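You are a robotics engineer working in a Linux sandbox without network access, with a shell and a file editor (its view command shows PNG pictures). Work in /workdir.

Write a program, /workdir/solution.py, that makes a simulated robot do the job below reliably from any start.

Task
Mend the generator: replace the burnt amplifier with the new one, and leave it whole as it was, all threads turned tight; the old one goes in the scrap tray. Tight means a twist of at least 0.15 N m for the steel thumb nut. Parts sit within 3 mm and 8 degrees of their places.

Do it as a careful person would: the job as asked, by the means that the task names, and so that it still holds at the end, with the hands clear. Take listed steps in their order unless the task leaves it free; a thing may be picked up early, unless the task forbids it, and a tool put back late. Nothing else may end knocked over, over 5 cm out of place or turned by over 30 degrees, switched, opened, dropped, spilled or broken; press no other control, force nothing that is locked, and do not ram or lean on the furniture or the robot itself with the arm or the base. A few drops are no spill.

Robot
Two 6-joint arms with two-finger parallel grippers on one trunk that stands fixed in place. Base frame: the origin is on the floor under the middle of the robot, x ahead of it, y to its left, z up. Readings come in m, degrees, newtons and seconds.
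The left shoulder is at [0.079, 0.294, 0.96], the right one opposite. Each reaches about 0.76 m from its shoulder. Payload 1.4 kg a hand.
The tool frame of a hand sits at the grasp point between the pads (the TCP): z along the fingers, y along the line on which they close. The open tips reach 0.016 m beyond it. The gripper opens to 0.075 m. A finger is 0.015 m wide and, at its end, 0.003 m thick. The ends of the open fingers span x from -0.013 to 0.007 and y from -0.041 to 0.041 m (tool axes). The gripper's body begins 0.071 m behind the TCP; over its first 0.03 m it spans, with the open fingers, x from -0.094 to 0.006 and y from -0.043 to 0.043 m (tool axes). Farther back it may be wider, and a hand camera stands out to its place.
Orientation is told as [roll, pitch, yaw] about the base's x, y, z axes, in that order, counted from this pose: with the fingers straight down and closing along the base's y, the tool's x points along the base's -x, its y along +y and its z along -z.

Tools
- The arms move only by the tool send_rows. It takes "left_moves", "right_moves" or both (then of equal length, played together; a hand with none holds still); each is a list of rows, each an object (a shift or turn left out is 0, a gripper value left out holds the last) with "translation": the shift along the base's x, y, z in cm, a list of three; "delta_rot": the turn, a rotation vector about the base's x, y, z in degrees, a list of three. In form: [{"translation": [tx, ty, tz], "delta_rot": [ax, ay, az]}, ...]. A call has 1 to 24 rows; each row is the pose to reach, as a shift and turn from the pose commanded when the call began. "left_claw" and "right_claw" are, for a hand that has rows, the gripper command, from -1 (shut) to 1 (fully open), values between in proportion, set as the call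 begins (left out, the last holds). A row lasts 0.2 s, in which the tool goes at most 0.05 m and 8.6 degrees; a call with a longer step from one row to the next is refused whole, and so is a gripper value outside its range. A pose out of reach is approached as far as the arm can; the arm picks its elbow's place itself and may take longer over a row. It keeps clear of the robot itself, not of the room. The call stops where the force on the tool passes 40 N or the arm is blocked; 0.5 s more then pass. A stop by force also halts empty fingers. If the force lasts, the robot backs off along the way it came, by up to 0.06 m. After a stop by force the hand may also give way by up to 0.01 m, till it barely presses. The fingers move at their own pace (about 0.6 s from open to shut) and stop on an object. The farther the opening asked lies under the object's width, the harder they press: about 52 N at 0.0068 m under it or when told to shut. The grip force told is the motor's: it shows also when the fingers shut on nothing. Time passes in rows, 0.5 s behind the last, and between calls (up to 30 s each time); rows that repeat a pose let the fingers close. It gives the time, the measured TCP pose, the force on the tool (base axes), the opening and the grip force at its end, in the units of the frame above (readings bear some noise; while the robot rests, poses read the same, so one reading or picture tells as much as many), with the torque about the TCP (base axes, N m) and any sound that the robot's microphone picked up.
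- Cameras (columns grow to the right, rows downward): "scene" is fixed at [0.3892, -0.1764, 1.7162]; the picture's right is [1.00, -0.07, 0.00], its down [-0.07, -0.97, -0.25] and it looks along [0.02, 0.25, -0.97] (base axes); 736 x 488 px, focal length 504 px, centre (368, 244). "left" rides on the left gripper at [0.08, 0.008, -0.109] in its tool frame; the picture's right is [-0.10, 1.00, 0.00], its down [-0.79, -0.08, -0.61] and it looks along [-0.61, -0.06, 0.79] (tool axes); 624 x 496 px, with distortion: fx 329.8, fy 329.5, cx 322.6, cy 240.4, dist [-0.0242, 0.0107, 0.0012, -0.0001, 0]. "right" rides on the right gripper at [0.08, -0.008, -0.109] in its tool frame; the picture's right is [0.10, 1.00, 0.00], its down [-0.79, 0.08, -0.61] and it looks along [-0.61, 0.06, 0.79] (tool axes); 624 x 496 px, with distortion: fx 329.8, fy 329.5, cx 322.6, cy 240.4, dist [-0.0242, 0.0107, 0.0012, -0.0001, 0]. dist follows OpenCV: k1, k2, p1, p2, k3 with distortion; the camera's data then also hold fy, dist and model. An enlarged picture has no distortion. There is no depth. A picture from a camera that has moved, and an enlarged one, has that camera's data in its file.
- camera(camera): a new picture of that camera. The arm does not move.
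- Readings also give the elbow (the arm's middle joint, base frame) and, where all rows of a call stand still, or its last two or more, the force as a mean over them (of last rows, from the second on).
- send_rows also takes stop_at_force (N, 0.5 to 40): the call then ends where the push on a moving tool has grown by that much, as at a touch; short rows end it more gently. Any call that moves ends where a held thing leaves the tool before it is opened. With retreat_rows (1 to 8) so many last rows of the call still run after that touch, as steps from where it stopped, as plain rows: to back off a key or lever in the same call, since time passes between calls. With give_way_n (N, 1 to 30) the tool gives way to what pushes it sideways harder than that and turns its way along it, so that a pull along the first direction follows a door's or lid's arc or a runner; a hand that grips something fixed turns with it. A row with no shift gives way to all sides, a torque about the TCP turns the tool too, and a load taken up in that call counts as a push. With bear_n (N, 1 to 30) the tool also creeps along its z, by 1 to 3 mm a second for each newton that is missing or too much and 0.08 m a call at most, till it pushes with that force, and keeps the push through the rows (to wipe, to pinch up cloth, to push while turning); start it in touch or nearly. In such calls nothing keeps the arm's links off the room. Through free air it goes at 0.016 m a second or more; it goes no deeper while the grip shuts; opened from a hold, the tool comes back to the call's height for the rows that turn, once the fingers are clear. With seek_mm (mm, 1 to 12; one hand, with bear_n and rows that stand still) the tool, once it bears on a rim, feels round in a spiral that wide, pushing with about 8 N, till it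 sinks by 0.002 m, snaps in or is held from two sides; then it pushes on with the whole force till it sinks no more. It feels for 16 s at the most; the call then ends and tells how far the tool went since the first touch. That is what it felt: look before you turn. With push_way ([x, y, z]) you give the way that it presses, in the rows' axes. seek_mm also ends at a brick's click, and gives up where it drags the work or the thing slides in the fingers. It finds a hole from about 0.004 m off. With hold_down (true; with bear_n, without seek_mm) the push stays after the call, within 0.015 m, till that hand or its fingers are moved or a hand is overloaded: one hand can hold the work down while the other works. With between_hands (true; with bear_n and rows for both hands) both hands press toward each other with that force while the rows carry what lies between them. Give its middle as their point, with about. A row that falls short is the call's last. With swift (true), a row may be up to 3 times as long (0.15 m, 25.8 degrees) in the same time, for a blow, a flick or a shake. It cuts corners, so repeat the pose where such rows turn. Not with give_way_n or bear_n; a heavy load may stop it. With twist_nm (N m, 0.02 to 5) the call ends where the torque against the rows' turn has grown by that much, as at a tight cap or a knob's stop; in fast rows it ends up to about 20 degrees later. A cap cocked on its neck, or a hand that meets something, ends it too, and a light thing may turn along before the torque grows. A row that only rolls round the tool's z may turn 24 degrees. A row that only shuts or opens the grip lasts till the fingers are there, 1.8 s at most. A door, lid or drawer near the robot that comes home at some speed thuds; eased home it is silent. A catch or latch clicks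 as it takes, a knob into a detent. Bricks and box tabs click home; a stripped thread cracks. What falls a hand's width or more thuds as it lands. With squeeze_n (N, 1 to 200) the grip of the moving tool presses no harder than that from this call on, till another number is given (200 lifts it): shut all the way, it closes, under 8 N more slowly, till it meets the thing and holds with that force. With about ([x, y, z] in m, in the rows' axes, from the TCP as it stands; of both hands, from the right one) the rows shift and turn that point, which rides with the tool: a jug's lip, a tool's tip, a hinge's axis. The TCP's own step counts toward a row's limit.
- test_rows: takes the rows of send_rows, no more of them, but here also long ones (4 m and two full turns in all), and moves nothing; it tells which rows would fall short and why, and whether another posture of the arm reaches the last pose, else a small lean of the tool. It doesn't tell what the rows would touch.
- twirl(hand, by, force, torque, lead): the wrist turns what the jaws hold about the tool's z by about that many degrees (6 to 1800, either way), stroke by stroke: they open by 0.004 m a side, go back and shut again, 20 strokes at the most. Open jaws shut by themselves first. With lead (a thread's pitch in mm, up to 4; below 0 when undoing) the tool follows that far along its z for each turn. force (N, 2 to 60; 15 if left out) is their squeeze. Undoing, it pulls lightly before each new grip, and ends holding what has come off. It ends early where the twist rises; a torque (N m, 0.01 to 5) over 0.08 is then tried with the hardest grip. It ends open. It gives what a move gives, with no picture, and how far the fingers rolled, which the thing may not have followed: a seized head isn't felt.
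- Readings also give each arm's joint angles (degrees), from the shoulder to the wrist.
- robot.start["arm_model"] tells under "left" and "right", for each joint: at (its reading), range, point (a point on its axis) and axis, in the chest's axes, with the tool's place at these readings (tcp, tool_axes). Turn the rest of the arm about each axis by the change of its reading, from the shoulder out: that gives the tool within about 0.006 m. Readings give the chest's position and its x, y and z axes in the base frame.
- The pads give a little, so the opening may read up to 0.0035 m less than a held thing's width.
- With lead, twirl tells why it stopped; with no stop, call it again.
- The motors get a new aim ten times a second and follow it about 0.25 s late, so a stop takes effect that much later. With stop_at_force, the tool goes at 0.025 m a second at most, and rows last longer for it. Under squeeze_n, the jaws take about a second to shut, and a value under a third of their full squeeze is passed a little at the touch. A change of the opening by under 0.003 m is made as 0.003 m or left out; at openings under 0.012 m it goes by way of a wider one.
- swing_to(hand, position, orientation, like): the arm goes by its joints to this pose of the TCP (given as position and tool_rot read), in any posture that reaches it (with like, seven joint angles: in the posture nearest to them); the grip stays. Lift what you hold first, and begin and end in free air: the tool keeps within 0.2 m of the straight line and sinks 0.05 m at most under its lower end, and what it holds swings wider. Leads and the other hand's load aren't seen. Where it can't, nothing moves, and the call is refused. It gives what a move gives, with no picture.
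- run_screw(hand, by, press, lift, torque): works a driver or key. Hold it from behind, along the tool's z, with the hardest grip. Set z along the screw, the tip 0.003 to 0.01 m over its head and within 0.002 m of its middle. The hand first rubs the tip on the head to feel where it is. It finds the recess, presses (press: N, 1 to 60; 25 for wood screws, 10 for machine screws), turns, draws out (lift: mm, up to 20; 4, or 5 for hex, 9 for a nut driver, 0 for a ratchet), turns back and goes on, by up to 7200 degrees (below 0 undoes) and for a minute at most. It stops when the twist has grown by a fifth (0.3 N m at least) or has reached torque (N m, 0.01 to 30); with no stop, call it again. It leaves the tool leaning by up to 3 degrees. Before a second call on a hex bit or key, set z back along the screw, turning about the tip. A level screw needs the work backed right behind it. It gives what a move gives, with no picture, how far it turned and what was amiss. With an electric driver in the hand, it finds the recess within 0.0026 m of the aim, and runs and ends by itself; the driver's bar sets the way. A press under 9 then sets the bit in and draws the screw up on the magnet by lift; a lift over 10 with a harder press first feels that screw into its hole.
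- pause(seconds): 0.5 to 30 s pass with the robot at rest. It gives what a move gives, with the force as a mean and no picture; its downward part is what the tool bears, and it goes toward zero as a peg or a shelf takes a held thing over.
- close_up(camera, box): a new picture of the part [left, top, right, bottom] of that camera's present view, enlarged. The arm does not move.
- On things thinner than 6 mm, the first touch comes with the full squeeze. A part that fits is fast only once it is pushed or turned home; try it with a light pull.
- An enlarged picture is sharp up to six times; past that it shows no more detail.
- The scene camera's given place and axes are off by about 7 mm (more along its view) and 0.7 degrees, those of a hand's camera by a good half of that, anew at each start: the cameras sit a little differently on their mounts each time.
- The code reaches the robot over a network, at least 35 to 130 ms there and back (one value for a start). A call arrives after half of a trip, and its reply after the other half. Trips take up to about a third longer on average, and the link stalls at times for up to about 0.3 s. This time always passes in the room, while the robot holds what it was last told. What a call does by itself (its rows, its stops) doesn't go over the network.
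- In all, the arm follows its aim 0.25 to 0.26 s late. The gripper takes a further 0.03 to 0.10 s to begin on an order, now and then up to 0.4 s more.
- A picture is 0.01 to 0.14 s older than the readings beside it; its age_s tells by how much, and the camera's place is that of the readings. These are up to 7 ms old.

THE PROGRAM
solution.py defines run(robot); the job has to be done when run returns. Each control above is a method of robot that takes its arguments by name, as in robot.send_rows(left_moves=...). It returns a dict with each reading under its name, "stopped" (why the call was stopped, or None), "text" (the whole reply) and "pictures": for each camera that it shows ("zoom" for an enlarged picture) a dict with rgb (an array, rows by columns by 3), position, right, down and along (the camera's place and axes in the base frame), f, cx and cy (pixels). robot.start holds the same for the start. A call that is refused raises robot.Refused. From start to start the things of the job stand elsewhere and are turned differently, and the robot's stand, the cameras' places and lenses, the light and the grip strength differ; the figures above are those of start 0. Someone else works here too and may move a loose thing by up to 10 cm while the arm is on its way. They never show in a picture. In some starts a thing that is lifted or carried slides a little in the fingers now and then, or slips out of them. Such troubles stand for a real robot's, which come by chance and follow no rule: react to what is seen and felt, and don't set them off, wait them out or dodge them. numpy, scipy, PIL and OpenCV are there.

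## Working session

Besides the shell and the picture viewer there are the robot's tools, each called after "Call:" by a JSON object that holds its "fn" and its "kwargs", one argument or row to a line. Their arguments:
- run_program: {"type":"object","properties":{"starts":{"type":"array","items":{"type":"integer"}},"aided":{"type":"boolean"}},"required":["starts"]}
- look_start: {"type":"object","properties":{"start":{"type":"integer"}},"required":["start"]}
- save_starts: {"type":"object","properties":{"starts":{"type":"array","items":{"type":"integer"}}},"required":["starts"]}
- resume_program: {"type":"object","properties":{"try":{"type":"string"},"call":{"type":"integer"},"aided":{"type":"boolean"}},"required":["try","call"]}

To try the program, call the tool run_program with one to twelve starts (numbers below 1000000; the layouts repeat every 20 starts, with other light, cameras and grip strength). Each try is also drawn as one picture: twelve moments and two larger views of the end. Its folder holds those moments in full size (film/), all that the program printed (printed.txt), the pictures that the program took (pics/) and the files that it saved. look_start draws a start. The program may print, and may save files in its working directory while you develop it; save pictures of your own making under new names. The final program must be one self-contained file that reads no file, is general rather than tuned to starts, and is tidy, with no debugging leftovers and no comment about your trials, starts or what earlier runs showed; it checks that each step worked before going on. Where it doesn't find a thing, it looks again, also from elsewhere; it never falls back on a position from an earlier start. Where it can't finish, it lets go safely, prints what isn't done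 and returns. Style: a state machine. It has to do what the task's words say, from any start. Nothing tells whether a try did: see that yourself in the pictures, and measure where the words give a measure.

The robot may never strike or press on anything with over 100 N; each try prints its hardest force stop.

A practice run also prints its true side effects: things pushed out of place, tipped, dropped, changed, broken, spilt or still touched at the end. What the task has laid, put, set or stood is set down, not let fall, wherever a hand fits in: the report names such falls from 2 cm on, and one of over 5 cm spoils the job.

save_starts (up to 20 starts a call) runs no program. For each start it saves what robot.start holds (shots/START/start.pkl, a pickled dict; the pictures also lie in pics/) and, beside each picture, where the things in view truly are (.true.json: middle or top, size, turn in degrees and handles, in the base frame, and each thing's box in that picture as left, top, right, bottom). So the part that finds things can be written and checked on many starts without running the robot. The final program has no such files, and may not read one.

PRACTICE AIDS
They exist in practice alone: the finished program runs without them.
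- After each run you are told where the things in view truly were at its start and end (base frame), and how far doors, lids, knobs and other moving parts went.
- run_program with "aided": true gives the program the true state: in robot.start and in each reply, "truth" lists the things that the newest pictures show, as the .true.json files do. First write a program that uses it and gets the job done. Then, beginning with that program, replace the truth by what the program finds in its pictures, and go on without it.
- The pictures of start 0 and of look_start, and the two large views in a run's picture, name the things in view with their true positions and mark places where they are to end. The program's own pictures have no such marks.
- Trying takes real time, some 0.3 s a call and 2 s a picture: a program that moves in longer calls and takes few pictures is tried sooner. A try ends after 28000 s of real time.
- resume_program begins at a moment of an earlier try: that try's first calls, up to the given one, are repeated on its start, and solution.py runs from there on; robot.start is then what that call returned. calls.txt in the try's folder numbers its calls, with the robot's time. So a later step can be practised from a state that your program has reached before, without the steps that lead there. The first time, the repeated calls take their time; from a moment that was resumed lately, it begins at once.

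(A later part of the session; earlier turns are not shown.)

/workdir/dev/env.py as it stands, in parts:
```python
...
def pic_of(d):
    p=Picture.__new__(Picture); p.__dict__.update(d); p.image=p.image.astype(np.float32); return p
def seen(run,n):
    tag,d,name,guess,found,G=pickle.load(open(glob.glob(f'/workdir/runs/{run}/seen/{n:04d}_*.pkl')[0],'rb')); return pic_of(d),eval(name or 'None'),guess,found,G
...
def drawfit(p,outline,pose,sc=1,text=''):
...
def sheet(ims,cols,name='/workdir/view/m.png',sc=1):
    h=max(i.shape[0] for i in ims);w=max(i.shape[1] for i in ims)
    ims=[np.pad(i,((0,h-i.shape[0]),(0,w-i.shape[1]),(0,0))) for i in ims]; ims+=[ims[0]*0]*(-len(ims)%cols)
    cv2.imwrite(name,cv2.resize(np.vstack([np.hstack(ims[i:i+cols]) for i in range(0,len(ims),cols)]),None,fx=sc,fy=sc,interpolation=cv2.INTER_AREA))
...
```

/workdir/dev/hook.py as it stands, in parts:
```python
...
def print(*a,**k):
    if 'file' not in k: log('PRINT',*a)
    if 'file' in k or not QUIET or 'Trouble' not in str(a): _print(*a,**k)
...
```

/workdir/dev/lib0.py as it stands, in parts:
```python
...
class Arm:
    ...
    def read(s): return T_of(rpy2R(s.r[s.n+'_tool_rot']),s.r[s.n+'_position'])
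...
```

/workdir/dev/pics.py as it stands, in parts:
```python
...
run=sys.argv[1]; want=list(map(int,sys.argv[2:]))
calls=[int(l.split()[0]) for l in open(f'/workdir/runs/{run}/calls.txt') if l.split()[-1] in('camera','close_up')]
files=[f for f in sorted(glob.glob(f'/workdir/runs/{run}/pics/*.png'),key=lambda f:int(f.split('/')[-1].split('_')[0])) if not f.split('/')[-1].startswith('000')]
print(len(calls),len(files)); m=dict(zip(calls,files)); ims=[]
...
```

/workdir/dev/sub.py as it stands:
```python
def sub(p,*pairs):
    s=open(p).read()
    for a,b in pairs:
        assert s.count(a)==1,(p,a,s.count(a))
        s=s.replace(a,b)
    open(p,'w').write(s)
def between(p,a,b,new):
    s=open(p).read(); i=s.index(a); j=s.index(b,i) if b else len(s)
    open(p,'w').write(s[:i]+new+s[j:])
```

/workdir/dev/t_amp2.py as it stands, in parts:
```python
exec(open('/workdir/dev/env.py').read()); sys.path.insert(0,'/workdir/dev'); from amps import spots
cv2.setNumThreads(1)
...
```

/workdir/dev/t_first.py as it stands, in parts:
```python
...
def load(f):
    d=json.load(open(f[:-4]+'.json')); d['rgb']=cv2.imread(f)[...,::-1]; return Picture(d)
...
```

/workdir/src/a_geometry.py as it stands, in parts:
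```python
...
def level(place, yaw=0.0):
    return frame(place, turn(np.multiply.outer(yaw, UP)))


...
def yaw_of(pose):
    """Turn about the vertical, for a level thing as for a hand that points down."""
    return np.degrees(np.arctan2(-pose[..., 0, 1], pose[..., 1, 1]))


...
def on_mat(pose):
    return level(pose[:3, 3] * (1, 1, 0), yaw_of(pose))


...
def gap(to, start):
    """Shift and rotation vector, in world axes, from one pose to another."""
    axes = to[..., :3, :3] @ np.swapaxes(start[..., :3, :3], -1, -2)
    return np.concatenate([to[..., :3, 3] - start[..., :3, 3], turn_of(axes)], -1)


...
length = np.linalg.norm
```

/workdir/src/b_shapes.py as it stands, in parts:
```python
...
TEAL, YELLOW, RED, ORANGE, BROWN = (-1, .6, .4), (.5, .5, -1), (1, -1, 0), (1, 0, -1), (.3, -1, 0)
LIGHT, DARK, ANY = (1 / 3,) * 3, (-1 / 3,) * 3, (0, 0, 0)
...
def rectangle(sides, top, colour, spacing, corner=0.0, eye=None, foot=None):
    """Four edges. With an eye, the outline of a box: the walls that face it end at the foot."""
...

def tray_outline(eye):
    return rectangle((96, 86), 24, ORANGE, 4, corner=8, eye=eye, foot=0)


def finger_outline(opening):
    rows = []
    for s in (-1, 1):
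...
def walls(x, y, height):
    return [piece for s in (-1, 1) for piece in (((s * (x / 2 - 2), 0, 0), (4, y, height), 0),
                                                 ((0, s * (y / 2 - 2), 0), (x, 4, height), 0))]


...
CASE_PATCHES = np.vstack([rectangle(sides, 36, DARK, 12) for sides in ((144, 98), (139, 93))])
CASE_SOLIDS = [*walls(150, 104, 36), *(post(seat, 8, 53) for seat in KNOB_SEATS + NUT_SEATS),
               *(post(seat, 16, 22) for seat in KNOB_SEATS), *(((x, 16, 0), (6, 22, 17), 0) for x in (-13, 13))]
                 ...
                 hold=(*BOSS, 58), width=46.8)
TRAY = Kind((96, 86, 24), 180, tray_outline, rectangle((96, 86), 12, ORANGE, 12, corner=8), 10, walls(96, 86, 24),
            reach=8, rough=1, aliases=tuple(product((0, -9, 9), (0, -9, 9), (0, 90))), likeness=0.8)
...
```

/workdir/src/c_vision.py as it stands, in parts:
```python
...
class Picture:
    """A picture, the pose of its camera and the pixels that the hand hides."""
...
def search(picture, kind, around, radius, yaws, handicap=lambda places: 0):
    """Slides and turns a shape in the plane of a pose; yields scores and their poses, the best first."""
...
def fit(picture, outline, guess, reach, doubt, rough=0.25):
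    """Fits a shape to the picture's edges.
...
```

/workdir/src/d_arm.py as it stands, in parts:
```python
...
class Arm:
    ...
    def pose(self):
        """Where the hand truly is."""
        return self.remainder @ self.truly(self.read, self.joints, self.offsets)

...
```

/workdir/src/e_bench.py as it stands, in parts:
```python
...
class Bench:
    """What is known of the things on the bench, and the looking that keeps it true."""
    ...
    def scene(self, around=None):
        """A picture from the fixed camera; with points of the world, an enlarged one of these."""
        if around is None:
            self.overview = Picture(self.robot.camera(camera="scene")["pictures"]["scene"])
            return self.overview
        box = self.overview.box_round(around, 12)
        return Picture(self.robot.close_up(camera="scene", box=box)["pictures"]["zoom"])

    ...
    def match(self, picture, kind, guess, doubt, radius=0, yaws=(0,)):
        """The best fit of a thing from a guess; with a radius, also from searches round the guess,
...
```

View /workdir/view/m.png

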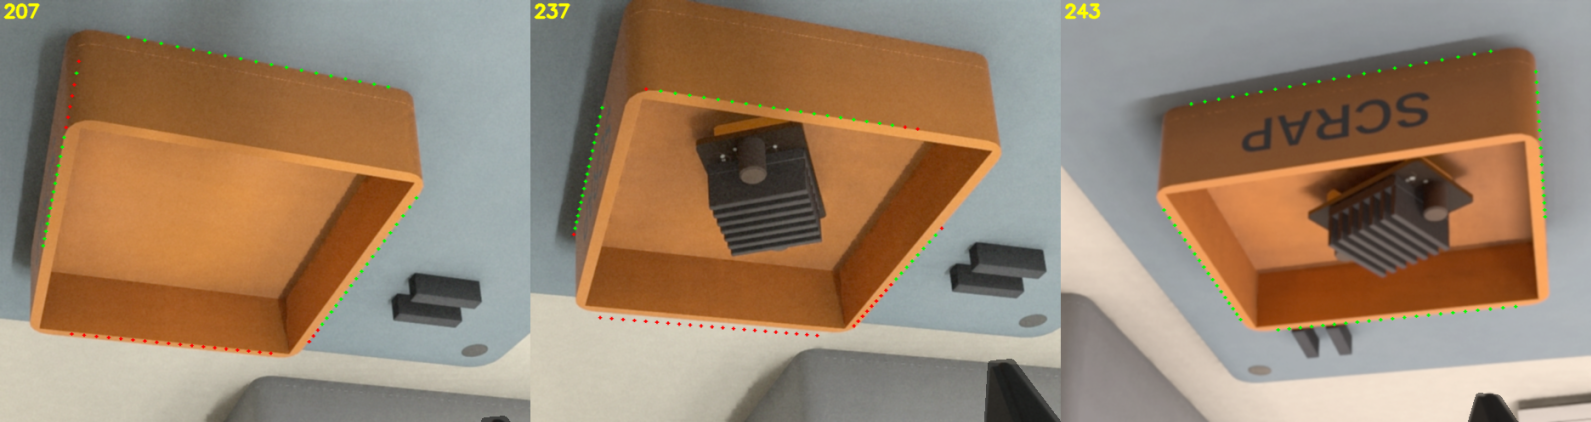

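```bash
cd /workdir && cat > /tmp/t2.py <<'E'
exec(open('/workdir/dev/env.py').read())
rows=pickle.load(open('/tmp/trays.pkl','rb'))
def make(w):
    def outline(eye):
        outer, inner = rectangle((96, 86), 24, ANY, 4, corner=8), rectangle((96-2*w, 86-2*w), 24, ANY, 4, corner=6)
        shows=lambda rows: ((eye - rows[:, :3]) * rows[:, 3:6]).sum(1) > 0
        return np.vstack([rectangle((96, 86), 24, ORANGE, 4, corner=8, eye=eye, foot=0), outer[shows(outer)], inner[~shows(inner)]])
    return outline
B=Bench.__new__(Bench)
out=[]
for run,n in rows:
    p,k,g,f,G=seen(run,n)
    res=[]
    for o in (TRAY.outline,make(2.5),make(3.5)):
        kk=replace(TRAY,outline=o)
        r=B.match(p,kk,g,np.array([5,5,3,.7,.7,6]),8,range(-9,10,3))
        res.append(f'{r.matched:.2f} {r.seen:.2f} d{length((r.pose-f)[:2,3]):4.1f} z{r.pose[2,3]:5.1f} y{(yaw_of(r.pose)-yaw_of(f)+90)%180-90:4.0f}')
    print(run[4:],n,' | '.join(res))
E
python3 /tmp/t2.py
```

```text
start100 20 1.00 0.95 d 0.0 z  0.1 y  -0 | 1.00 0.94 d 0.6 z -0.5 y  -0 | 1.00 0.94 d 0.0 z  0.2 y  -0
start100 190 1.00 1.00 d 0.0 z -0.5 y  -0 | 1.00 1.00 d 0.3 z -1.3 y   0 | 1.00 1.00 d 0.3 z  0.1 y   0
start100 214 1.00 1.00 d 0.0 z -0.6 y   0 | 1.00 1.00 d 0.4 z -1.4 y   0 | 1.00 1.00 d 0.3 z -0.0 y   0
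start100 253 1.00 1.00 d 0.0 z -0.7 y  -0 | 0.99 1.00 d 0.4 z -1.5 y   0 | 0.99 1.00 d 0.3 z -0.1 y   0
start100 296 1.00 1.00 d 0.0 z -0.8 y   0 | 0.99 1.00 d 0.4 z -1.5 y   0 | 0.99 1.00 d 0.3 z -0.2 y   0
start100 321 1.00 1.00 d 0.0 z  0.4 y   0 | 1.00 1.00 d 0.4 z -0.3 y   0 | 1.00 1.00 d 0.3 z  1.0 y   0
start90 20 1.00 0.51 d 0.1 z -1.6 y   0 | 1.00 0.48 d 5.4 z -1.9 y  -0 | 1.00 0.47 d 5.3 z -1.4 y  -0
start90 206 1.00 1.00 d 0.0 z -2.0 y  -0 | 1.00 1.00 d 0.3 z -2.5 y  -0 | 1.00 1.00 d 0.2 z -1.8 y  -0
start90 223 1.00 1.00 d 0.0 z  0.3 y   0 | 1.00 1.00 d 0.4 z -0.3 y  -0 | 1.00 1.00 d 0.2 z  0.5 y  -0
start91 20 1.00 1.00 d 0.1 z -0.3 y  -0 | 1.00 1.00 d 0.8 z -1.1 y  -0 | 1.00 1.00 d 0.1 z -0.0 y  -0
start91 206 0.94 1.00 d 0.3 z -1.1 y   0 | 1.00 1.00 d 6.3 z  2.7 y   0 | 1.00 1.00 d 6.9 z  3.4 y   0
start91 235 1.00 1.00 d 6.2 z  2.6 y  -1 | 1.00 1.00 d 6.0 z  2.3 y  -1 | 1.00 1.00 d 6.5 z  2.9 y  -1
start92 20 1.00 0.78 d 0.0 z -0.6 y  -0 | 1.00 0.76 d 0.8 z -1.5 y   0 | 1.00 0.76 d 0.1 z -0.4 y   0
start92 174 1.00 1.00 d 0.0 z -0.7 y  -0 | 1.00 1.00 d 0.3 z -1.4 y   0 | 1.00 1.00 d 0.3 z -0.1 y   0
start92 208 1.00 1.00 d 0.0 z -0.0 y  -0 | 1.00 1.00 d 0.3 z -0.7 y   0 | 1.00 1.00 d 0.3 z  0.6 y   0
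start93 20 1.00 1.00 d 0.2 z -0.3 y  -0 | 1.00 1.00 d 1.0 z -1.1 y  -0 | 1.00 1.00 d 0.1 z  0.1 y  -0
start93 189 1.00 1.00 d 0.0 z -2.3 y   0 | 0.99 1.00 d 0.4 z -2.7 y  -0 | 0.99 1.00 d 0.1 z -2.2 y  -0
start93 221 1.00 1.00 d 0.0 z -2.3 y   0 | 0.99 1.00 d 0.4 z -2.7 y  -0 | 0.99 1.00 d 0.3 z -2.0 y  -0
start94 19 1.00 0.65 d 0.1 z -0.1 y   0 | 1.00 0.55 d 0.7 z -0.8 y   0 | 1.00 0.55 d 0.4 z  0.5 y  -0
start94 171 1.00 1.00 d 0.0 z  1.7 y  -0 | 1.00 1.00 d 0.5 z  0.9 y   0 | 1.00 1.00 d 0.3 z  2.2 y   0
start94 186 1.00 1.00 d 0.0 z  2.0 y   0 | 1.00 1.00 d 0.4 z  1.2 y   0 | 1.00 1.00 d 0.3 z  2.5 y   0
start97 19 1.00 0.55 d 0.0 z -0.2 y  -0 | 0.95 0.56 d 0.3 z -0.6 y  -0 | 0.97 0.56 d 0.3 z  0.1 y   0
start97 176 1.00 1.00 d 0.0 z -1.2 y  -0 | 1.00 1.00 d 0.2 z -2.0 y   0 | 1.00 1.00 d 0.1 z -0.6 y   0
start97 195 1.00 1.00 d 0.0 z -1.3 y   0 | 1.00 1.00 d 0.2 z -2.0 y   0 | 1.00 1.00 d 0.2 z -0.6 y   0
start98 20 1.00 0.64 d31.1 z -1.2 y  89 | 1.00 0.63 d30.3 z -2.0 y  89 | 1.00 0.63 d30.7 z -1.4 y  89
start102 19 1.00 0.56 d16.8 z -0.1 y -90 | 0.99 0.57 d16.3 z -0.8 y -90 | 1.00 0.56 d17.3 z  0.7 y -90
start102 182 1.00 1.00 d 0.0 z -0.7 y  -0 | 0.91 1.00 d 1.6 z  0.2 y   0 | 0.90 1.00 d 1.7 z  1.1 y   0
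start102 197 1.00 1.00 d10.2 z  1.8 y  90 | 1.00 1.00 d 9.9 z  1.0 y  90 | 1.00 1.00 d 8.5 z -1.9 y  90
start103 20 1.00 0.99 d 0.1 z -0.2 y  -0 | 1.00 0.99 d 1.0 z -1.1 y  -0 | 1.00 0.99 d 0.4 z  0.3 y  -0
start103 207 0.99 1.00 d 0.0 z -2.6 y   0 | 1.00 1.00 d 7.1 z  2.0 y   0 | 1.00 1.00 d 7.8 z  2.7 y   0
start103 237 0.96 1.00 d 0.0 z -8.6 y  -0 | 0.81 1.00 d 6.6 z-12.7 y  -0 | 0.86 1.00 d 1.9 z -8.5 y   1
start103 243 1.00 1.00 d 0.0 z -2.3 y  -0 | 0.99 1.00 d 0.4 z -2.7 y  -0 | 0.99 1.00 d 0.5 z -2.0 y  -0
start104 21 1.00 0.55 d28.5 z -0.1 y  -1 | 1.00 0.62 d28.0 z -1.0 y  -1 | 1.00 0.62 d28.6 z  0.2 y  -1
start104 219 0.97 1.00 d 0.0 z  0.2 y  -0 | 1.00 1.00 d 2.2 z  1.9 y   0 | 1.00 1.00 d 2.5 z  2.7 y   0
start104 250 1.00 1.00 d 0.0 z  2.2 y   0 | 1.00 1.00 d 0.4 z  1.7 y  -0 | 1.00 1.00 d 0.1 z  2.4 y  -0
start105 19 1.00 0.51 d 0.1 z -0.2 y  -0 | 1.00 0.50 d 1.8 z -1.8 y  -0 | 1.00 0.51 d 0.3 z -0.4 y  -0
start105 205 1.00 1.00 d 0.0 z -0.9 y   0 | 1.00 1.00 d 0.3 z -1.4 y  -0 | 1.00 1.00 d 0.2 z -0.7 y  -0
start105 223 1.00 1.00 d 0.0 z  1.1 y  -0 | 1.00 1.00 d 0.4 z  0.5 y  -0 | 1.00 1.00 d 0.2 z  1.3 y  -0
start106 33 0.99 1.00 d 0.0 z -0.1 y   0 | 0.99 1.00 d 0.7 z -0.8 y  -0 | 0.99 1.00 d 0.2 z  0.1 y  -0
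start106 217 0.95 1.00 d 0.0 z -2.6 y  -0 | 0.91 1.00 d 1.8 z -1.3 y  -0 | 0.91 1.00 d 2.2 z -0.5 y  -0
start106 234 0.95 1.00 d 0.0 z -4.7 y  -0 | 0.91 1.00 d 2.0 z -3.3 y   0 | 0.91 1.00 d 2.4 z -2.6 y   0
start107 19 1.00 0.96 d 0.2 z  0.6 y  -0 | 1.00 0.94 d 1.4 z -0.6 y  -0 | 1.00 0.94 d 0.1 z  0.9 y  -0
start107 185 0.95 1.00 d 0.0 z  0.6 y  -0 | 0.90 1.00 d 1.4 z  1.6 y   0 | 0.92 1.00 d 1.9 z  2.4 y   0
start107 201 0.99 1.00 d 0.0 z  0.7 y   0 | 1.00 1.00 d 0.7 z  1.1 y   0 | 0.99 1.00 d 1.3 z  2.0 y   0
start108 21 0.99 0.94 d38.4 z  0.5 y -90 | 0.99 0.96 d37.9 z -0.1 y -90 | 0.99 0.96 d38.9 z  1.2 y -90
start108 204 1.00 1.00 d 0.0 z-15.3 y   0 | 0.99 0.97 d32.9 z  0.9 y  89 | 0.86 1.00 d 0.4 z-15.4 y  -1
start108 235 1.00 1.00 d 0.0 z-12.9 y   0 | 0.90 1.00 d 0.4 z-13.0 y  -0 | 0.92 1.00 d 0.3 z-12.9 y  -0
start109 20 1.00 0.58 d 0.1 z -0.2 y  -0 | 1.00 0.54 d 0.3 z -0.7 y  -0 | 1.00 0.54 d 0.3 z  0.1 y  -0
start109 190 1.00 1.00 d 0.0 z -1.2 y  -0 | 1.00 1.00 d 0.2 z -1.9 y   0 | 1.00 1.00 d 0.1 z -0.6 y   0
start109 207 1.00 1.00 d 0.0 z -1.3 y   0 | 1.00 1.00 d 0.2 z -2.0 y   0 | 1.00 1.00 d 0.1 z -0.7 y   0
start110 20 1.00 0.45 d 0.1 z -1.8 y  -0 | 1.00 0.44 d 0.2 z -2.0 y   0 | 1.00 0.44 d 0.1 z -1.5 y  -0
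start110 210 1.00 1.00 d 0.0 z -1.9 y  -0 | 1.00 1.00 d 0.3 z -2.4 y  -0 | 1.00 1.00 d 0.2 z -1.6 y  -0
start110 229 1.00 1.00 d 0.0 z  0.6 y   0 | 1.00 1.00 d 0.4 z  0.1 y   0 | 1.00 1.00 d 0.2 z  0.9 y   0
start111 20 1.00 1.00 d 0.0 z  0.1 y  -0 | 1.00 1.00 d 0.7 z -0.7 y  -0 | 1.00 1.00 d 0.2 z  0.4 y  -0
start111 196 0.95 1.00 d 0.0 z -1.5 y   0 | 1.00 1.00 d 6.4 z  2.2 y   0 | 1.00 1.00 d 7.0 z  2.9 y   0
start111 228 1.00 1.00 d 0.0 z  2.6 y  -0 | 1.00 1.00 d 0.5 z  2.2 y  -0 | 1.00 1.00 d 0.2 z  2.8 y  -0
start90 20 1.00 0.51 d 1.7 z -0.5 y   0 | 1.00 0.48 d 5.4 z -2.1 y  -0 | 1.00 0.48 d 5.2 z -1.6 y  -0
start90 214 1.00 1.00 d 0.0 z -2.0 y   0 | 1.00 1.00 d 0.3 z -2.5 y  -0 | 1.00 1.00 d 0.3 z -1.7 y  -0
start90 235 1.00 1.00 d 0.0 z  0.4 y  -0 | 1.00 1.00 d 0.4 z -0.1 y  -0 | 1.00 1.00 d 0.2 z  0.6 y  -0
start98 20 1.00 0.64 d 0.1 z -1.0 y  -0 | 1.00 0.63 d 0.6 z -0.6 y   0 | 1.00 0.63 d 1.0 z -0.0 y   0
start98 186 1.00 1.00 d 0.0 z -1.8 y   0 | 0.86 1.00 d 2.5 z -4.1 y   0 | 0.86 1.00 d 2.1 z -3.4 y   0
start98 224 1.00 1.00 d 0.0 z -0.4 y  -0 | 1.00 1.00 d 0.3 z -0.8 y   0 | 1.00 1.00 d 0.3 z -0.0 y   0
```

```bash
cd /workdir && cat > /tmp/t3.py <<'E'
exec(open('/workdir/dev/env.py').read())
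def make(w):
    def outline(eye):
        outer, inner = rectangle((96, 86), 24, ANY, 4, corner=8), rectangle((96-2*w, 86-2*w), 24, ANY, 4, corner=6)
        shows=lambda rows: ((eye - rows[:, :3]) * rows[:, 3:6]).sum(1) > 0
        return np.vstack([rectangle((96, 86), 24, ORANGE, 4, corner=8, eye=eye, foot=0), outer[shows(outer)], inner[~shows(inner)]])
    return outline
ims=[]
for s,n in [(108,204),(108,235),(102,182),(102,197),(98,186),(106,217)]:
    run=glob.glob(f'/workdir/runs/04[0-4]_start{s}')[-1].split('/')[-1]
    p,k,g,f,G=seen(run,n); ims.append(drawfit(p,make(3),f,1,f'{s} {n}'))
    print(gap(f,g), p.pose[:3,3]-f[:3,3])
sheet(ims,3,sc=.85)
E
python3 /tmp/t3.py
```

```text
[  6.9  -0.7 -15.3   0.3   0.1  90.1] [-200.3  104.2  185.3]
[  9.6   0.1 -12.9   1.4   1.1  89.8] [-212.7  103.4  167.7]
[-6.   1.1 -0.7 -0.6 -0.1 -0.6] [-96.3  85.4 222.9]
[ -3.  -12.1 -14.2   0.6  -0.3  90.2] [-108.9   96.8  227.9]
[-6.2  5.4 -1.8 -0.1  0.   0. ] [-166.6  -83.6  200. ]
[-1.2 -1.7 -2.6 -0.9 -0.5 90.1] [-178.7  -45.9  200.2]
```

View /workdir/view/m.png

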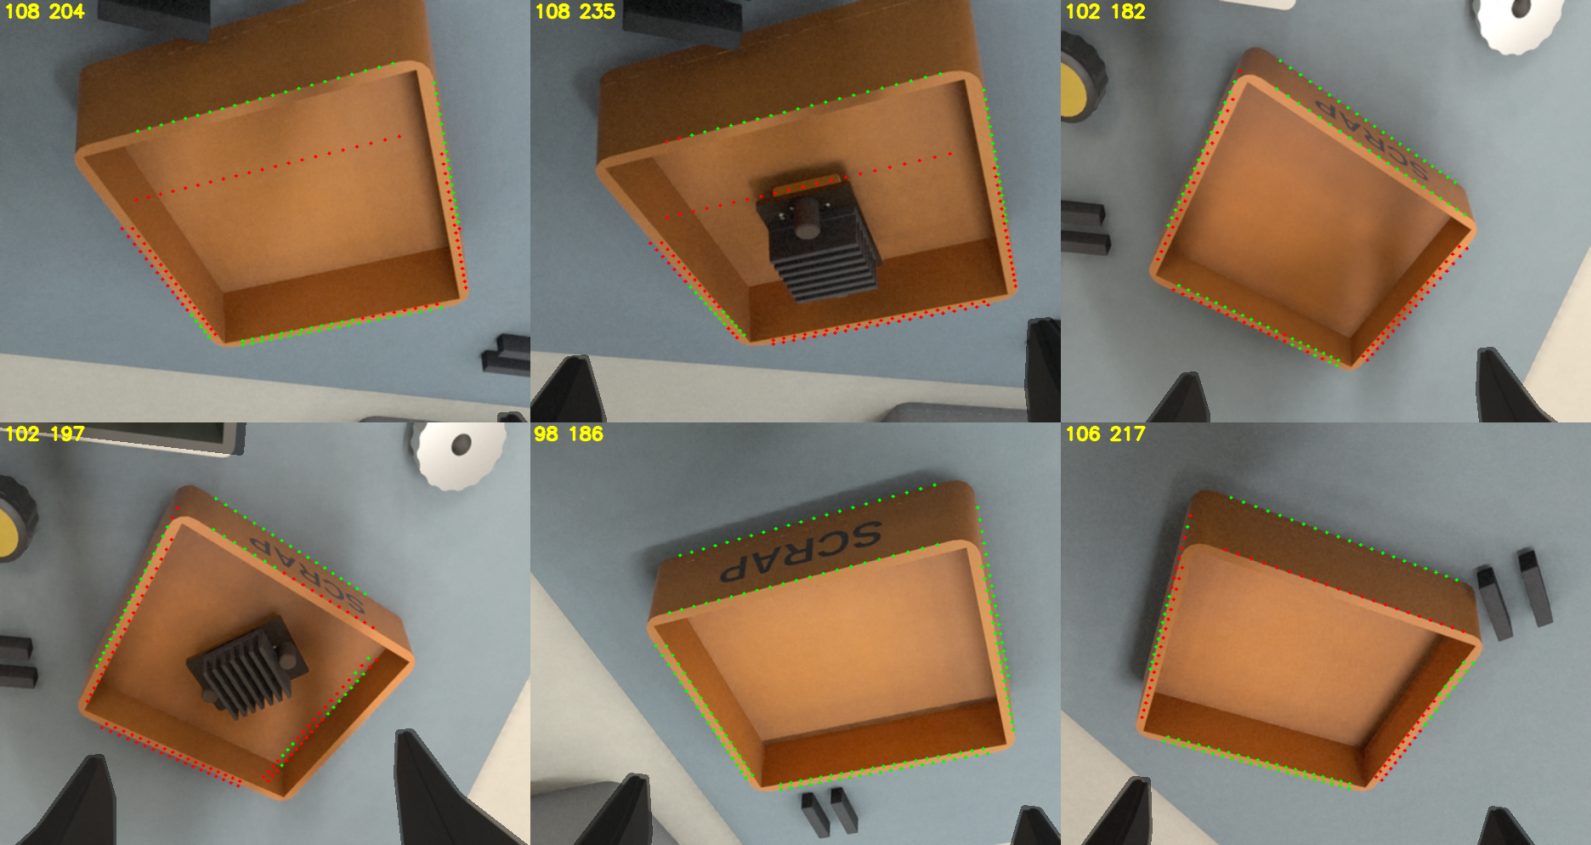

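```bash
cd /workdir && ls runs/044_start108/pics | head -8; cat runs/044_start108/pics/$(ls runs/044_start108/pics | grep json | sed -n 6p) | head -40 | tr -d ' \n'; echo; cat > /tmp/t4.py <<'E'
exec(open('/workdir/dev/env.py').read())
import json
from PIL import Image
rows=pickle.load(open('/tmp/trays.pkl','rb'))
def whole(run,n):
    lines=[l.split() for l in open(f'/workdir/runs/{run}/calls.txt')]
    calls=[(int(l[0]),l[-1]) for l in lines if l[-1] in('camera','close_up')]
    files=[f for f in sorted(glob.glob(f'/workdir/runs/{run}/pics/*.png'),key=lambda f:int(f.split('/')[-1].split('_')[0])) if not f.split('/')[-1].startswith('000')]
    k=max(i for i,(c,w) in enumerate(calls) if w=='camera' and c<=n)
    d=json.load(open(files[k][:-4]+'.json')); d['rgb']=np.array(Image.open(files[k]).convert('RGB')); return d
data=[]
for run,n in rows:
    try:
        z,k,g,f,G=seen(run,n); d=whole(run,n); p=Picture(d)
    except Exception as e: print(run,n,repr(e)); continue
    if length(p.pose[:3,3]-z.pose[:3,3])>60: print('far',run,n); continue
    p.pose=z.pose; data.append((run,n,p,z,g,f,G))
pickle.dump([(r,n,p.__dict__,z.__dict__,g,f,G) for r,n,p,z,g,f,G in data],open('/tmp/traydata.pkl','wb')); print(len(data))
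E
python3 /tmp/t4.py
```

```text
000_left.json
000_left.png
000_right.json
000_right.png
000_scene.json
000_scene.png
001_scene.json
001_scene.png
{"position":[0.4014,-0.256,2.0139],"right":[0.9783,-0.207,0.0],"down":[-0.1953,-0.9231,-0.3312],"along":[0.0686,0.324,-0.9436],"f":2576.0,"cx":492.9,"cy":280.5,"age_s":0.081}
62
```

```bash
cd /workdir && cat > /tmp/t5.py <<'E'
exec(open('/workdir/dev/env.py').read())
data=[(r,n,pic_of(p),pic_of(z),g,f,G) for r,n,p,z,g,f,G in pickle.load(open('/tmp/traydata.pkl','rb'))]
def outline(eye):
    outer, inner = rectangle((96, 86), 24, ANY, 4, corner=8), rectangle((90, 80), 24, ANY, 4, corner=6)
    shows=lambda rows: ((eye - rows[:, :3]) * rows[:, 3:6]).sum(1) > 0
    return np.vstack([rectangle((96, 86), 24, ORANGE, 4, corner=8, eye=eye, foot=0), outer[shows(outer)], inner[~shows(inner)]])
B=Bench.__new__(Bench)
two=np.vstack([rectangle((96,86),z,ORANGE,16,corner=8) for z in (0,24)])
K=[TRAY]+[replace(TRAY,patches=two,span=s) for s in (6,8)]
full=replace(TRAY,outline=outline,aliases=tuple(product((0,-9,9,-18,18,-27,27),(0,-9,9,-18,18,-27,27),(0,90))))
truth=[]
for run,n,p,z,g,f,G in data:
    fits=[fit(p,outline,on_mat(f)@level((x,y,0),w),8,[5,5,2,.7,.7,6],.5) for x,y,w in full.aliases]
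    t=max(fits,key=lambda a:a.merit); truth.append(t.pose)
    res=[]
    for k in K:
        t0=time.time(); sc,q=next(search(p,k,on_mat(g),140,np.arange(-90,90,6)))
        res.append(f'{sc:.2f} d{length((q-t.pose)[:2,3]):3.0f} y{(yaw_of(q)-yaw_of(t.pose)+90)%180-90:4.0f}')
    print(run[9:],n,f'T {t.matched:.2f} {t.seen:.2f} z{t.pose[2,3]:4.1f} old d{length((f-t.pose)[:2,3]):3.0f} |',' | '.join(res))
pickle.dump(truth,open('/tmp/traytruth.pkl','wb'))
E
time python3 /tmp/t5.py
```

```text
100 20 T 1.00 0.93 z-0.1 old d  0 | 0.94 d  9 y  -2 | 0.54 d 12 y -86 | 0.61 d 12 y  -2
100 190 T 1.00 1.00 z-0.8 old d  0 | 1.00 d  3 y   0 | 0.76 d  7 y  -6 | 0.82 d  5 y -90
100 214 T 1.00 1.00 z-0.8 old d  0 | 1.00 d  7 y   0 | 0.73 d  6 y   0 | 0.81 d  8 y -90
100 253 T 1.00 1.00 z-0.9 old d  0 | 1.00 d  5 y   0 | 0.72 d  6 y   6 | 0.84 d  8 y -90
100 296 T 1.00 1.00 z-1.0 old d  0 | 1.00 d  4 y  -0 | 0.74 d  6 y  -0 | 0.82 d  8 y  90
100 321 T 1.00 1.00 z 0.1 old d  0 | 0.99 d  3 y  -0 | 0.73 d  7 y  -0 | 0.83 d  9 y  -0
90 20 T 0.53 1.00 z 0.9 old d  5 | 0.54 d 11 y -15 | 0.42 d  5 y   9 | 0.45 d  3 y  15
90 206 T 1.00 1.00 z-2.2 old d  0 | 1.00 d  6 y   1 | 0.64 d  8 y   1 | 0.63 d 20 y -89
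90 223 T 0.99 1.00 z-0.2 old d  0 | 1.00 d  3 y   1 | 0.59 d  7 y   1 | 0.57 d 13 y -89
91 20 T 1.00 1.00 z-0.5 old d  0 | 0.99 d  5 y   2 | 0.60 d  9 y   2 | 0.60 d 12 y   2
91 206 T 0.95 1.00 z 2.9 old d  6 | 0.89 d 22 y   0 | 0.65 d  3 y  -6 | 0.67 d 11 y   0
91 235 T 1.00 1.00 z 2.4 old d  6 | 0.89 d 20 y   0 | 0.62 d  4 y  -6 | 0.62 d  8 y   6
92 20 T 0.96 0.75 z-0.8 old d  0 | 0.71 d  8 y -80 | 0.46 d 17 y  88 | 0.49 d 10 y  10
92 174 T 1.00 1.00 z-0.8 old d  0 | 1.00 d  6 y   0 | 0.77 d  6 y   0 | 0.81 d 10 y   0
92 208 T 1.00 1.00 z-0.1 old d  0 | 1.00 d  4 y  -0 | 0.77 d  6 y  -0 | 0.84 d  8 y  -0
93 20 T 1.00 1.00 z-0.1 old d  0 | 0.96 d  3 y  -4 | 0.70 d  5 y -88 | 0.74 d  5 y  86
93 189 T 0.99 1.00 z-2.4 old d  0 | 0.98 d  5 y -90 | 0.66 d  8 y   0 | 0.65 d 11 y  -6
93 221 T 0.97 1.00 z-2.1 old d  0 | 0.95 d  3 y  89 | 0.63 d  9 y  -7 | 0.62 d 12 y   5
94 19 T 0.60 1.00 z 1.7 old d  2 | 0.64 d  5 y -86 | 0.39 d 10 y  -2 | 0.45 d 13 y  88
94 171 T 1.00 1.00 z 1.4 old d  0 | 1.00 d  6 y -89 | 0.72 d  5 y   1 | 0.78 d  7 y   1
94 186 T 1.00 1.00 z 1.7 old d  0 | 1.00 d  6 y   0 | 0.70 d  5 y   0 | 0.78 d  4 y   0
97 19 T 1.00 0.55 z-0.5 old d  0 | 0.61 d  6 y -12 | 0.50 d 14 y  -0 | 0.53 d  7 y  -6
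97 176 T 1.00 1.00 z-1.3 old d  0 | 0.98 d  7 y  -0 | 0.73 d  9 y  90 | 0.88 d  4 y  -0
97 195 T 0.99 1.00 z-1.3 old d  0 | 0.97 d  5 y  -0 | 0.72 d  8 y  90 | 0.79 d  4 y  -0
98 20 T 0.65 1.00 z-1.7 old d 30 | 0.80 d 14 y   9 | 0.51 d  9 y  -3 | 0.54 d 19 y  27
102 19 T 0.61 1.00 z 0.1 old d 17 | 0.62 d  7 y  70 | 0.48 d  7 y  82 | 0.53 d 10 y  76
102 182 T 0.89 1.00 z 0.6 old d  2 | 1.00 d  8 y   1 | 0.71 d  9 y   1 | 0.85 d 10 y   1
102 197 T 0.90 1.00 z 1.4 old d 10 | 1.00 d  8 y  -0 | 0.64 d  9 y  -0 | 0.70 d  7 y  -0
103 20 T 1.00 0.98 z-0.0 old d  0 | 0.98 d  6 y   2 | 0.66 d  5 y  86 | 0.76 d 11 y   2
103 207 T 0.92 1.00 z 2.3 old d  7 | 0.83 d 18 y   1 | 0.62 d  6 y -89 | 0.80 d  8 y   1
103 237 T 1.00 1.00 z 5.7 old d 41 | 0.77 d 23 y  -0 | 0.61 d  5 y  -0 | 0.62 d  9 y -84
103 243 T 0.95 1.00 z-2.1 old d  0 | 0.99 d  4 y  90 | 0.67 d 13 y  -0 | 0.71 d 15 y  -0
104 21 T 0.71 1.00 z-0.1 old d 29 | 0.89 d  4 y -79 | 0.64 d  9 y -55 | 0.68 d  9 y -61
104 219 T 0.90 1.00 z 2.3 old d  2 | 0.99 d  8 y   2 | 0.61 d  8 y   2 | 0.74 d  9 y   2
104 250 T 1.00 1.00 z 2.0 old d  0 | 0.97 d  9 y  90 | 0.60 d  8 y  90 | 0.59 d  8 y  -0
105 19 T 0.46 1.00 z-1.3 old d  2 | 0.59 d 20 y -27 | 0.44 d  6 y   9 | 0.49 d 10 y   3
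105 205 T 1.00 1.00 z-1.3 old d  0 | 1.00 d  3 y   0 | 0.60 d 10 y   0 | 0.62 d 12 y  -6
105 223 T 0.99 1.00 z 0.6 old d  1 | 1.00 d  9 y   0 | 0.61 d  6 y   0 | 0.59 d  7 y  -6
106 33 T 0.99 1.00 z-0.3 old d  0 | 0.95 d  2 y   4 | 0.57 d  8 y  -2 | 0.59 d 13 y   4
106 217 T 0.90 1.00 z-0.8 old d  2 | 1.00 d  4 y  90 | 0.63 d  9 y  -0 | 0.71 d 12 y  -0
106 234 T 0.90 1.00 z-2.8 old d  2 | 1.00 d  4 y -88 | 0.65 d 11 y   2 | 0.67 d 14 y   2
107 19 T 1.00 0.93 z 0.6 old d  0 | 0.86 d  8 y -10 | 0.64 d  5 y -88 | 0.71 d  4 y -88
107 185 T 0.91 1.00 z 1.2 old d  1 | 0.93 d 11 y   1 | 0.69 d  3 y -89 | 0.85 d  8 y   1
107 201 T 0.99 1.00 z 1.2 old d  1 | 0.98 d  9 y  -0 | 0.65 d  2 y  90 | 0.86 d 11 y  -0
108 21 T 0.99 0.94 z 0.7 old d 38 | 0.93 d  7 y   1 | 0.66 d  8 y   1 | 0.70 d  7 y   1
108 204 T 0.99 1.00 z 1.4 old d 33 | 0.80 d 27 y   0 | 0.65 d 10 y -90 | 0.77 d  4 y -90
108 235 T 0.99 1.00 z 1.9 old d 37 | 0.79 d 32 y   6 | 0.65 d  8 y -90 | 0.81 d  8 y   0
109 20 T 0.99 0.54 z-0.9 old d  1 | 0.61 d 13 y -14 | 0.44 d 12 y  88 | 0.47 d  6 y  -2
109 190 T 1.00 1.00 z-1.5 old d  0 | 0.98 d  7 y  -0 | 0.73 d  6 y   6 | 0.84 d  7 y  -0
109 207 T 1.00 1.00 z-1.6 old d  0 | 0.97 d  7 y  -0 | 0.71 d  7 y   6 | 0.78 d  5 y  -0
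110 20 T 0.48 1.00 z-1.6 old d  0 | 0.53 d 15 y  20 | 0.41 d 10 y   2 | 0.45 d 11 y   8
110 210 T 1.00 1.00 z-2.2 old d  0 | 1.00 d  7 y   0 | 0.61 d 11 y   0 | 0.62 d 13 y   0
110 229 T 1.00 1.00 z 0.3 old d  0 | 1.00 d  6 y   1 | 0.58 d  6 y   7 | 0.58 d 11 y  -5
111 20 T 1.00 1.00 z-0.2 old d  0 | 1.00 d  3 y   2 | 0.61 d  6 y   2 | 0.67 d 13 y   2
111 196 T 0.95 1.00 z 2.3 old d  6 | 0.89 d 18 y   1 | 0.65 d  4 y   1 | 0.63 d  8 y   1
111 228 T 1.00 1.00 z 2.4 old d  0 | 0.94 d 10 y  90 | 0.64 d  2 y  -0 | 0.62 d  5 y  -6
90 20 T 0.51 1.00 z 0.6 old d  5 | 0.57 d 21 y -33 | 0.43 d  5 y   3 | 0.46 d  3 y  15
90 214 T 0.99 1.00 z-2.3 old d  0 | 1.00 d  6 y   0 | 0.63 d 10 y   0 | 0.64 d 13 y   0
90 235 T 0.99 1.00 z 0.1 old d  0 | 1.00 d  5 y   1 | 0.61 d  5 y   1 | 0.59 d 11 y  -5
98 20 T 0.67 1.00 z-0.8 old d  0 | 0.79 d 14 y   9 | 0.52 d  8 y  -3 | 0.55 d  8 y  -9
98 186 T 0.99 1.00 z-2.1 old d  0 | 1.00 d  8 y   0 | 0.71 d 10 y   0 | 0.72 d 13 y   0
98 224 T 1.00 1.00 z-0.7 old d  0 | 1.00 d  7 y   0 | 0.59 d  6 y   0 | 0.64 d 10 y  -6
real	1m27.211s
user	1m26.951s
sys	0m0.408s
```

```bash
cd /workdir && cat > /tmp/t6.py <<'E'
exec(open('/workdir/dev/env.py').read())
data=[(r,n,pic_of(p),pic_of(z),g,f,G) for r,n,p,z,g,f,G in pickle.load(open('/tmp/traydata.pkl','rb'))]
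truth=pickle.load(open('/tmp/traytruth.pkl','rb'))
def outline(eye):
    outer, inner = rectangle((96, 86), 24, ANY, 4, corner=8), rectangle((90, 80), 24, ANY, 4, corner=6)
    shows=lambda rows: ((eye - rows[:, :3]) * rows[:, 3:6]).sum(1) > 0
    return np.vstack([rectangle((96, 86), 24, ORANGE, 4, corner=8, eye=eye, foot=0), outer[shows(outer)], inner[~shows(inner)]])
B=Bench.__new__(Bench)
two=np.vstack([rectangle((96,86),z,ORANGE,16,corner=8) for z in (0,24)])
K=[replace(TRAY,patches=two,span=6,outline=o,rough=r) for o,r in ((TRAY.outline,1),(outline,1),(outline,.7))]
for (run,n,p,z,g,f,G),t in zip(data,truth):
    if n<30: continue
    sc,q=next(search(p,K[0],on_mat(g),140,np.arange(-90,90,6)))
    res=[]
    for k in K:
        r=B.match(z,k,q,np.array([5,5,3,.7,.7,6]),8,range(-9,10,3))
        res.append(f'{r.matched:.2f} {r.seen:.2f} d{length((r.pose-t)[:2,3]):3.0f} z{r.pose[2,3]:3.0f} y{(yaw_of(r.pose)-yaw_of(t)+90)%180-90:4.0f}')
    print(run[9:],n,' | '.join(res))
E
time python3 /tmp/t6.py
```

```text
100 190 1.00 1.00 d  0 z -0 y  -0 | 1.00 1.00 d  0 z -1 y  -0 | 1.00 1.00 d  0 z -1 y  -0
100 214 1.00 1.00 d  0 z -1 y  -0 | 1.00 1.00 d  0 z -1 y  -0 | 1.00 1.00 d  0 z -1 y  -0
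100 253 1.00 1.00 d  0 z -1 y  -0 | 0.99 1.00 d  0 z -1 y  -0 | 0.99 1.00 d  0 z -1 y  -0
100 296 1.00 1.00 d  0 z -1 y  -0 | 0.99 1.00 d  0 z -1 y  -0 | 0.99 1.00 d  0 z -1 y  -0
100 321 1.00 1.00 d  0 z  0 y  -0 | 1.00 1.00 d  0 z  0 y  -0 | 1.00 1.00 d  0 z  0 y  -0
90 206 1.00 1.00 d  0 z -2 y   0 | 1.00 1.00 d  0 z -2 y   0 | 1.00 1.00 d  0 z -2 y   0
90 223 1.00 1.00 d  0 z  0 y   0 | 1.00 1.00 d  0 z  0 y   0 | 1.00 1.00 d  0 z  0 y   0
91 206 1.00 1.00 d  1 z  3 y  -0 | 1.00 1.00 d  1 z  3 y  -0 | 1.00 1.00 d  1 z  3 y  -0
91 235 1.00 1.00 d  1 z  3 y  -0 | 1.00 1.00 d  1 z  3 y  -0 | 1.00 1.00 d  1 z  3 y  -0
92 174 1.00 1.00 d  0 z -1 y  -0 | 1.00 1.00 d  0 z -1 y  -0 | 1.00 1.00 d  0 z -1 y  -0
92 208 1.00 1.00 d  0 z  0 y   0 | 1.00 1.00 d  0 z -0 y  -0 | 1.00 1.00 d  0 z -0 y  -0
93 189 1.00 1.00 d  0 z -2 y   0 | 0.99 1.00 d  0 z -2 y  -0 | 1.00 1.00 d  0 z -2 y  -0
93 221 1.00 1.00 d  0 z -2 y  -0 | 0.99 1.00 d  0 z -2 y  -0 | 1.00 1.00 d  0 z -2 y  -0
94 171 1.00 1.00 d  0 z  2 y   0 | 1.00 1.00 d  0 z  2 y   0 | 1.00 1.00 d  0 z  2 y   0
94 186 1.00 1.00 d  0 z  2 y   0 | 1.00 1.00 d  0 z  2 y   0 | 1.00 1.00 d  0 z  2 y   0
97 176 1.00 1.00 d  0 z -1 y   0 | 1.00 1.00 d  0 z -1 y   0 | 1.00 1.00 d  0 z -1 y  -0
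97 195 1.00 1.00 d  0 z -1 y  -0 | 1.00 1.00 d  0 z -1 y  -0 | 1.00 1.00 d  0 z -1 y  -0
102 182 1.00 1.00 d  2 z -1 y  -0 | 0.91 1.00 d  0 z  1 y  -0 | 1.00 1.00 d  0 z  1 y  -0
102 197 0.82 1.00 d  7 z -5 y   0 | 1.00 1.00 d  0 z  1 y  -0 | 1.00 1.00 d  0 z  1 y  -0
103 207 1.00 1.00 d  1 z  2 y   0 | 1.00 1.00 d  0 z  2 y   0 | 1.00 1.00 d  0 z  2 y   0
103 237 1.00 0.97 d  0 z  6 y   0 | 1.00 0.99 d  0 z  6 y   0 | 1.00 0.99 d  0 z  6 y   0
103 243 1.00 1.00 d  0 z -2 y  -0 | 0.99 1.00 d  0 z -2 y  -0 | 1.00 1.00 d  0 z -2 y  -0
104 219 0.97 1.00 d  2 z  0 y  -0 | 1.00 1.00 d  0 z  2 y  -0 | 1.00 1.00 d  0 z  2 y   0
104 250 1.00 1.00 d  0 z  2 y  -0 | 1.00 1.00 d  0 z  2 y  -0 | 1.00 1.00 d  0 z  2 y  -0
105 205 1.00 1.00 d  1 z -1 y   0 | 1.00 1.00 d  0 z -1 y   0 | 1.00 1.00 d  0 z -1 y   0
105 223 1.00 1.00 d  1 z  1 y   0 | 1.00 1.00 d  0 z  1 y   0 | 1.00 1.00 d  0 z  1 y   0
106 33 0.99 1.00 d  1 z  0 y  -0 | 0.99 1.00 d  1 z -0 y  -0 | 0.99 1.00 d  0 z -0 y  -0
106 217 0.95 1.00 d  2 z -2 y   0 | 0.91 1.00 d  0 z -1 y  -0 | 1.00 1.00 d  0 z -1 y  -0
106 234 0.95 1.00 d  2 z -5 y  -0 | 0.91 1.00 d  0 z -3 y  -0 | 1.00 1.00 d  0 z -3 y  -0
107 185 0.95 1.00 d  1 z  1 y  -0 | 0.91 1.00 d  1 z  2 y   0 | 0.89 1.00 d  1 z  2 y   0
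107 201 0.99 1.00 d  1 z  1 y  -0 | 1.00 1.00 d  1 z  2 y  -0 | 0.88 1.00 d  1 z  2 y  -0
108 204 0.99 0.94 d  0 z  1 y  -0 | 0.99 0.97 d  0 z  1 y   0 | 0.91 0.97 d  1 z  2 y   0
108 235 0.99 0.95 d  0 z  2 y  -0 | 0.99 0.97 d  0 z  2 y  -0 | 0.99 0.97 d  1 z  2 y   0
109 190 1.00 1.00 d  0 z -1 y  -0 | 1.00 1.00 d  0 z -1 y  -0 | 1.00 1.00 d  0 z -1 y  -0
109 207 1.00 1.00 d  0 z -1 y  -0 | 1.00 1.00 d  0 z -2 y  -0 | 1.00 1.00 d  0 z -2 y  -0
110 210 1.00 1.00 d  0 z -2 y   0 | 1.00 1.00 d  0 z -2 y   0 | 1.00 1.00 d  0 z -2 y   0
110 229 1.00 1.00 d  0 z  1 y   0 | 1.00 1.00 d  0 z  1 y   0 | 1.00 1.00 d  0 z  0 y   0
111 196 1.00 1.00 d  1 z  3 y  -0 | 1.00 1.00 d  1 z  3 y  -0 | 1.00 1.00 d  1 z  3 y  -0
111 228 1.00 1.00 d  1 z  3 y  -0 | 1.00 1.00 d  0 z  3 y  -0 | 1.00 1.00 d  0 z  3 y  -0
90 214 1.00 1.00 d  0 z -2 y   0 | 1.00 1.00 d  0 z -2 y   0 | 1.00 1.00 d  0 z -2 y   0
90 235 1.00 1.00 d  0 z  0 y   0 | 1.00 1.00 d  0 z  0 y   0 | 1.00 1.00 d  0 z  0 y   0
98 186 1.00 1.00 d  0 z -2 y   0 | 1.00 1.00 d  0 z -2 y   0 | 1.00 1.00 d  0 z -2 y   0
98 224 1.00 1.00 d  0 z -0 y   0 | 1.00 1.00 d  0 z -0 y   0 | 1.00 1.00 d  0 z -0 y   0
real	0m37.962s
user	0m37.726s
sys	0m0.392s
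```

```bash
cd /workdir && exec 2>&1; python3 - <<'E'
exec(open('dev/sub.py').read())
sub('src/b_shapes.py',
('''def tray_outline(eye):
    return rectangle((96, 86), 24, ORANGE, 4, corner=8, eye=eye, foot=0)
''','''def tray_outline(eye):
    outer, inner = (rectangle(sides, 24, ANY, 4, corner=7) for sides in ((96, 86), (90, 80)))
    faces_eye = lambda rows: ((eye - rows[:, :3]) * rows[:, 3:6]).sum(1) > 0
    return np.vstack([rectangle((96, 86), 24, ORANGE, 4, corner=8, eye=eye, foot=0),
                      outer[faces_eye(outer)], inner[~faces_eye(inner)]])
'''),
('''CASE_SOLIDS =''','''TRAY_PATCHES = np.vstack([rectangle((96, 86), z, ORANGE, 16, corner=8) for z in (0, 24)])
CASE_SOLIDS ='''),
('''tray_outline, rectangle((96, 86), 12, ORANGE, 12, corner=8), 10, walls(96, 86, 24),''','''tray_outline, TRAY_PATCHES, 6, walls(96, 86, 24),'''))
E
ls shots | tr '\n' ' '; ls shots/$(ls shots | head -1) shots/$(ls shots | head -1)/pics; grep -l "tray" runs/04[0-4]*/log.txt | wc -l; grep -h "find scrap" runs/*/log.txt | wc -l; grep -l "find scrap" runs/0[3-4]*/log.txt; cat shots/0/pics/000_scene.true.json | head -c 1500
```

```text
0 1 10 11 12 13 14 15 16 17 18 19 2 3 4 5 6 7 8 9 shots/0:
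pics
start.pkl

shots/0/pics:
000_left.json
000_left.png
000_left.true.json
000_right.json
000_right.png
000_right.true.json
000_scene.json
000_scene.png
000_scene.true.json
22
3
{"time_s": 0.0, "things": [{"name": "generator cover", "centre": [0.407, 0.088, 0.79], "size": [0.15, 0.104, 0.017], "yaw": -45.0, "tilt": 0, "foot_top_z": [0.782, 0.799], "box": [324, 189, 419, 279]}, {"name": "amplifier", "centre": [0.575, 0.026, 0.756], "size": [0.04, 0.026, 0.021], "yaw": -145.0, "tilt": 0, "foot_top_z": [0.746, 0.767], "box": [449, 251, 473, 274]}, {"name": "steel thumb nut", "centre": [0.385, 0.149, 0.792], "size": [0.025, 0.025, 0.014], "yaw": -45.0, "tilt": 0, "foot_top_z": [0.785, 0.799], "box": [351, 194, 365, 208]}, {"name": "steel thumb nut", "centre": [0.467, 0.067, 0.792], "size": [0.025, 0.025, 0.014], "yaw": -45.0, "tilt": 0, "foot_top_z": [0.785, 0.799], "box": [398, 233, 412, 247]}, {"name": "ribbed knob", "centre": [0.366, 0.09, 0.794], "size": [0.022, 0.022, 0.016], "yaw": -45.0, "tilt": 0, "foot_top_z": [0.786, 0.802], "box": [344, 226, 355, 237]}, {"name": "ribbed knob", "centre": [0.408, 0.047, 0.794], "size": [0.022, 0.022, 0.016], "yaw": -45.0, "tilt": 0, "foot_top_z": [0.786, 0.802], "box": [368, 246, 379, 260]}, {"name": "scrap tray", "top": [0.557, -0.109, 0.75], "size": [0.088, 0.078], "yaw": -154.0}, {"name": "generator case", "centre": [0.407, 0.088, 0.771], "size": [0.15, 0.104, 0.051], "yaw": -45.0, "tilt": 0, "foot_top_z": [0.746, 0.797], "box": [357, 200, 419, 282]}, {"name": "repair work board", "centre": [0.421, 0.103, 0.747], "size": [0.68, 0.32, 0.014], "yaw": -45.0, "tilt": 0, "foot_top_z": [0.74, 0.754], "box": [240, 7
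```

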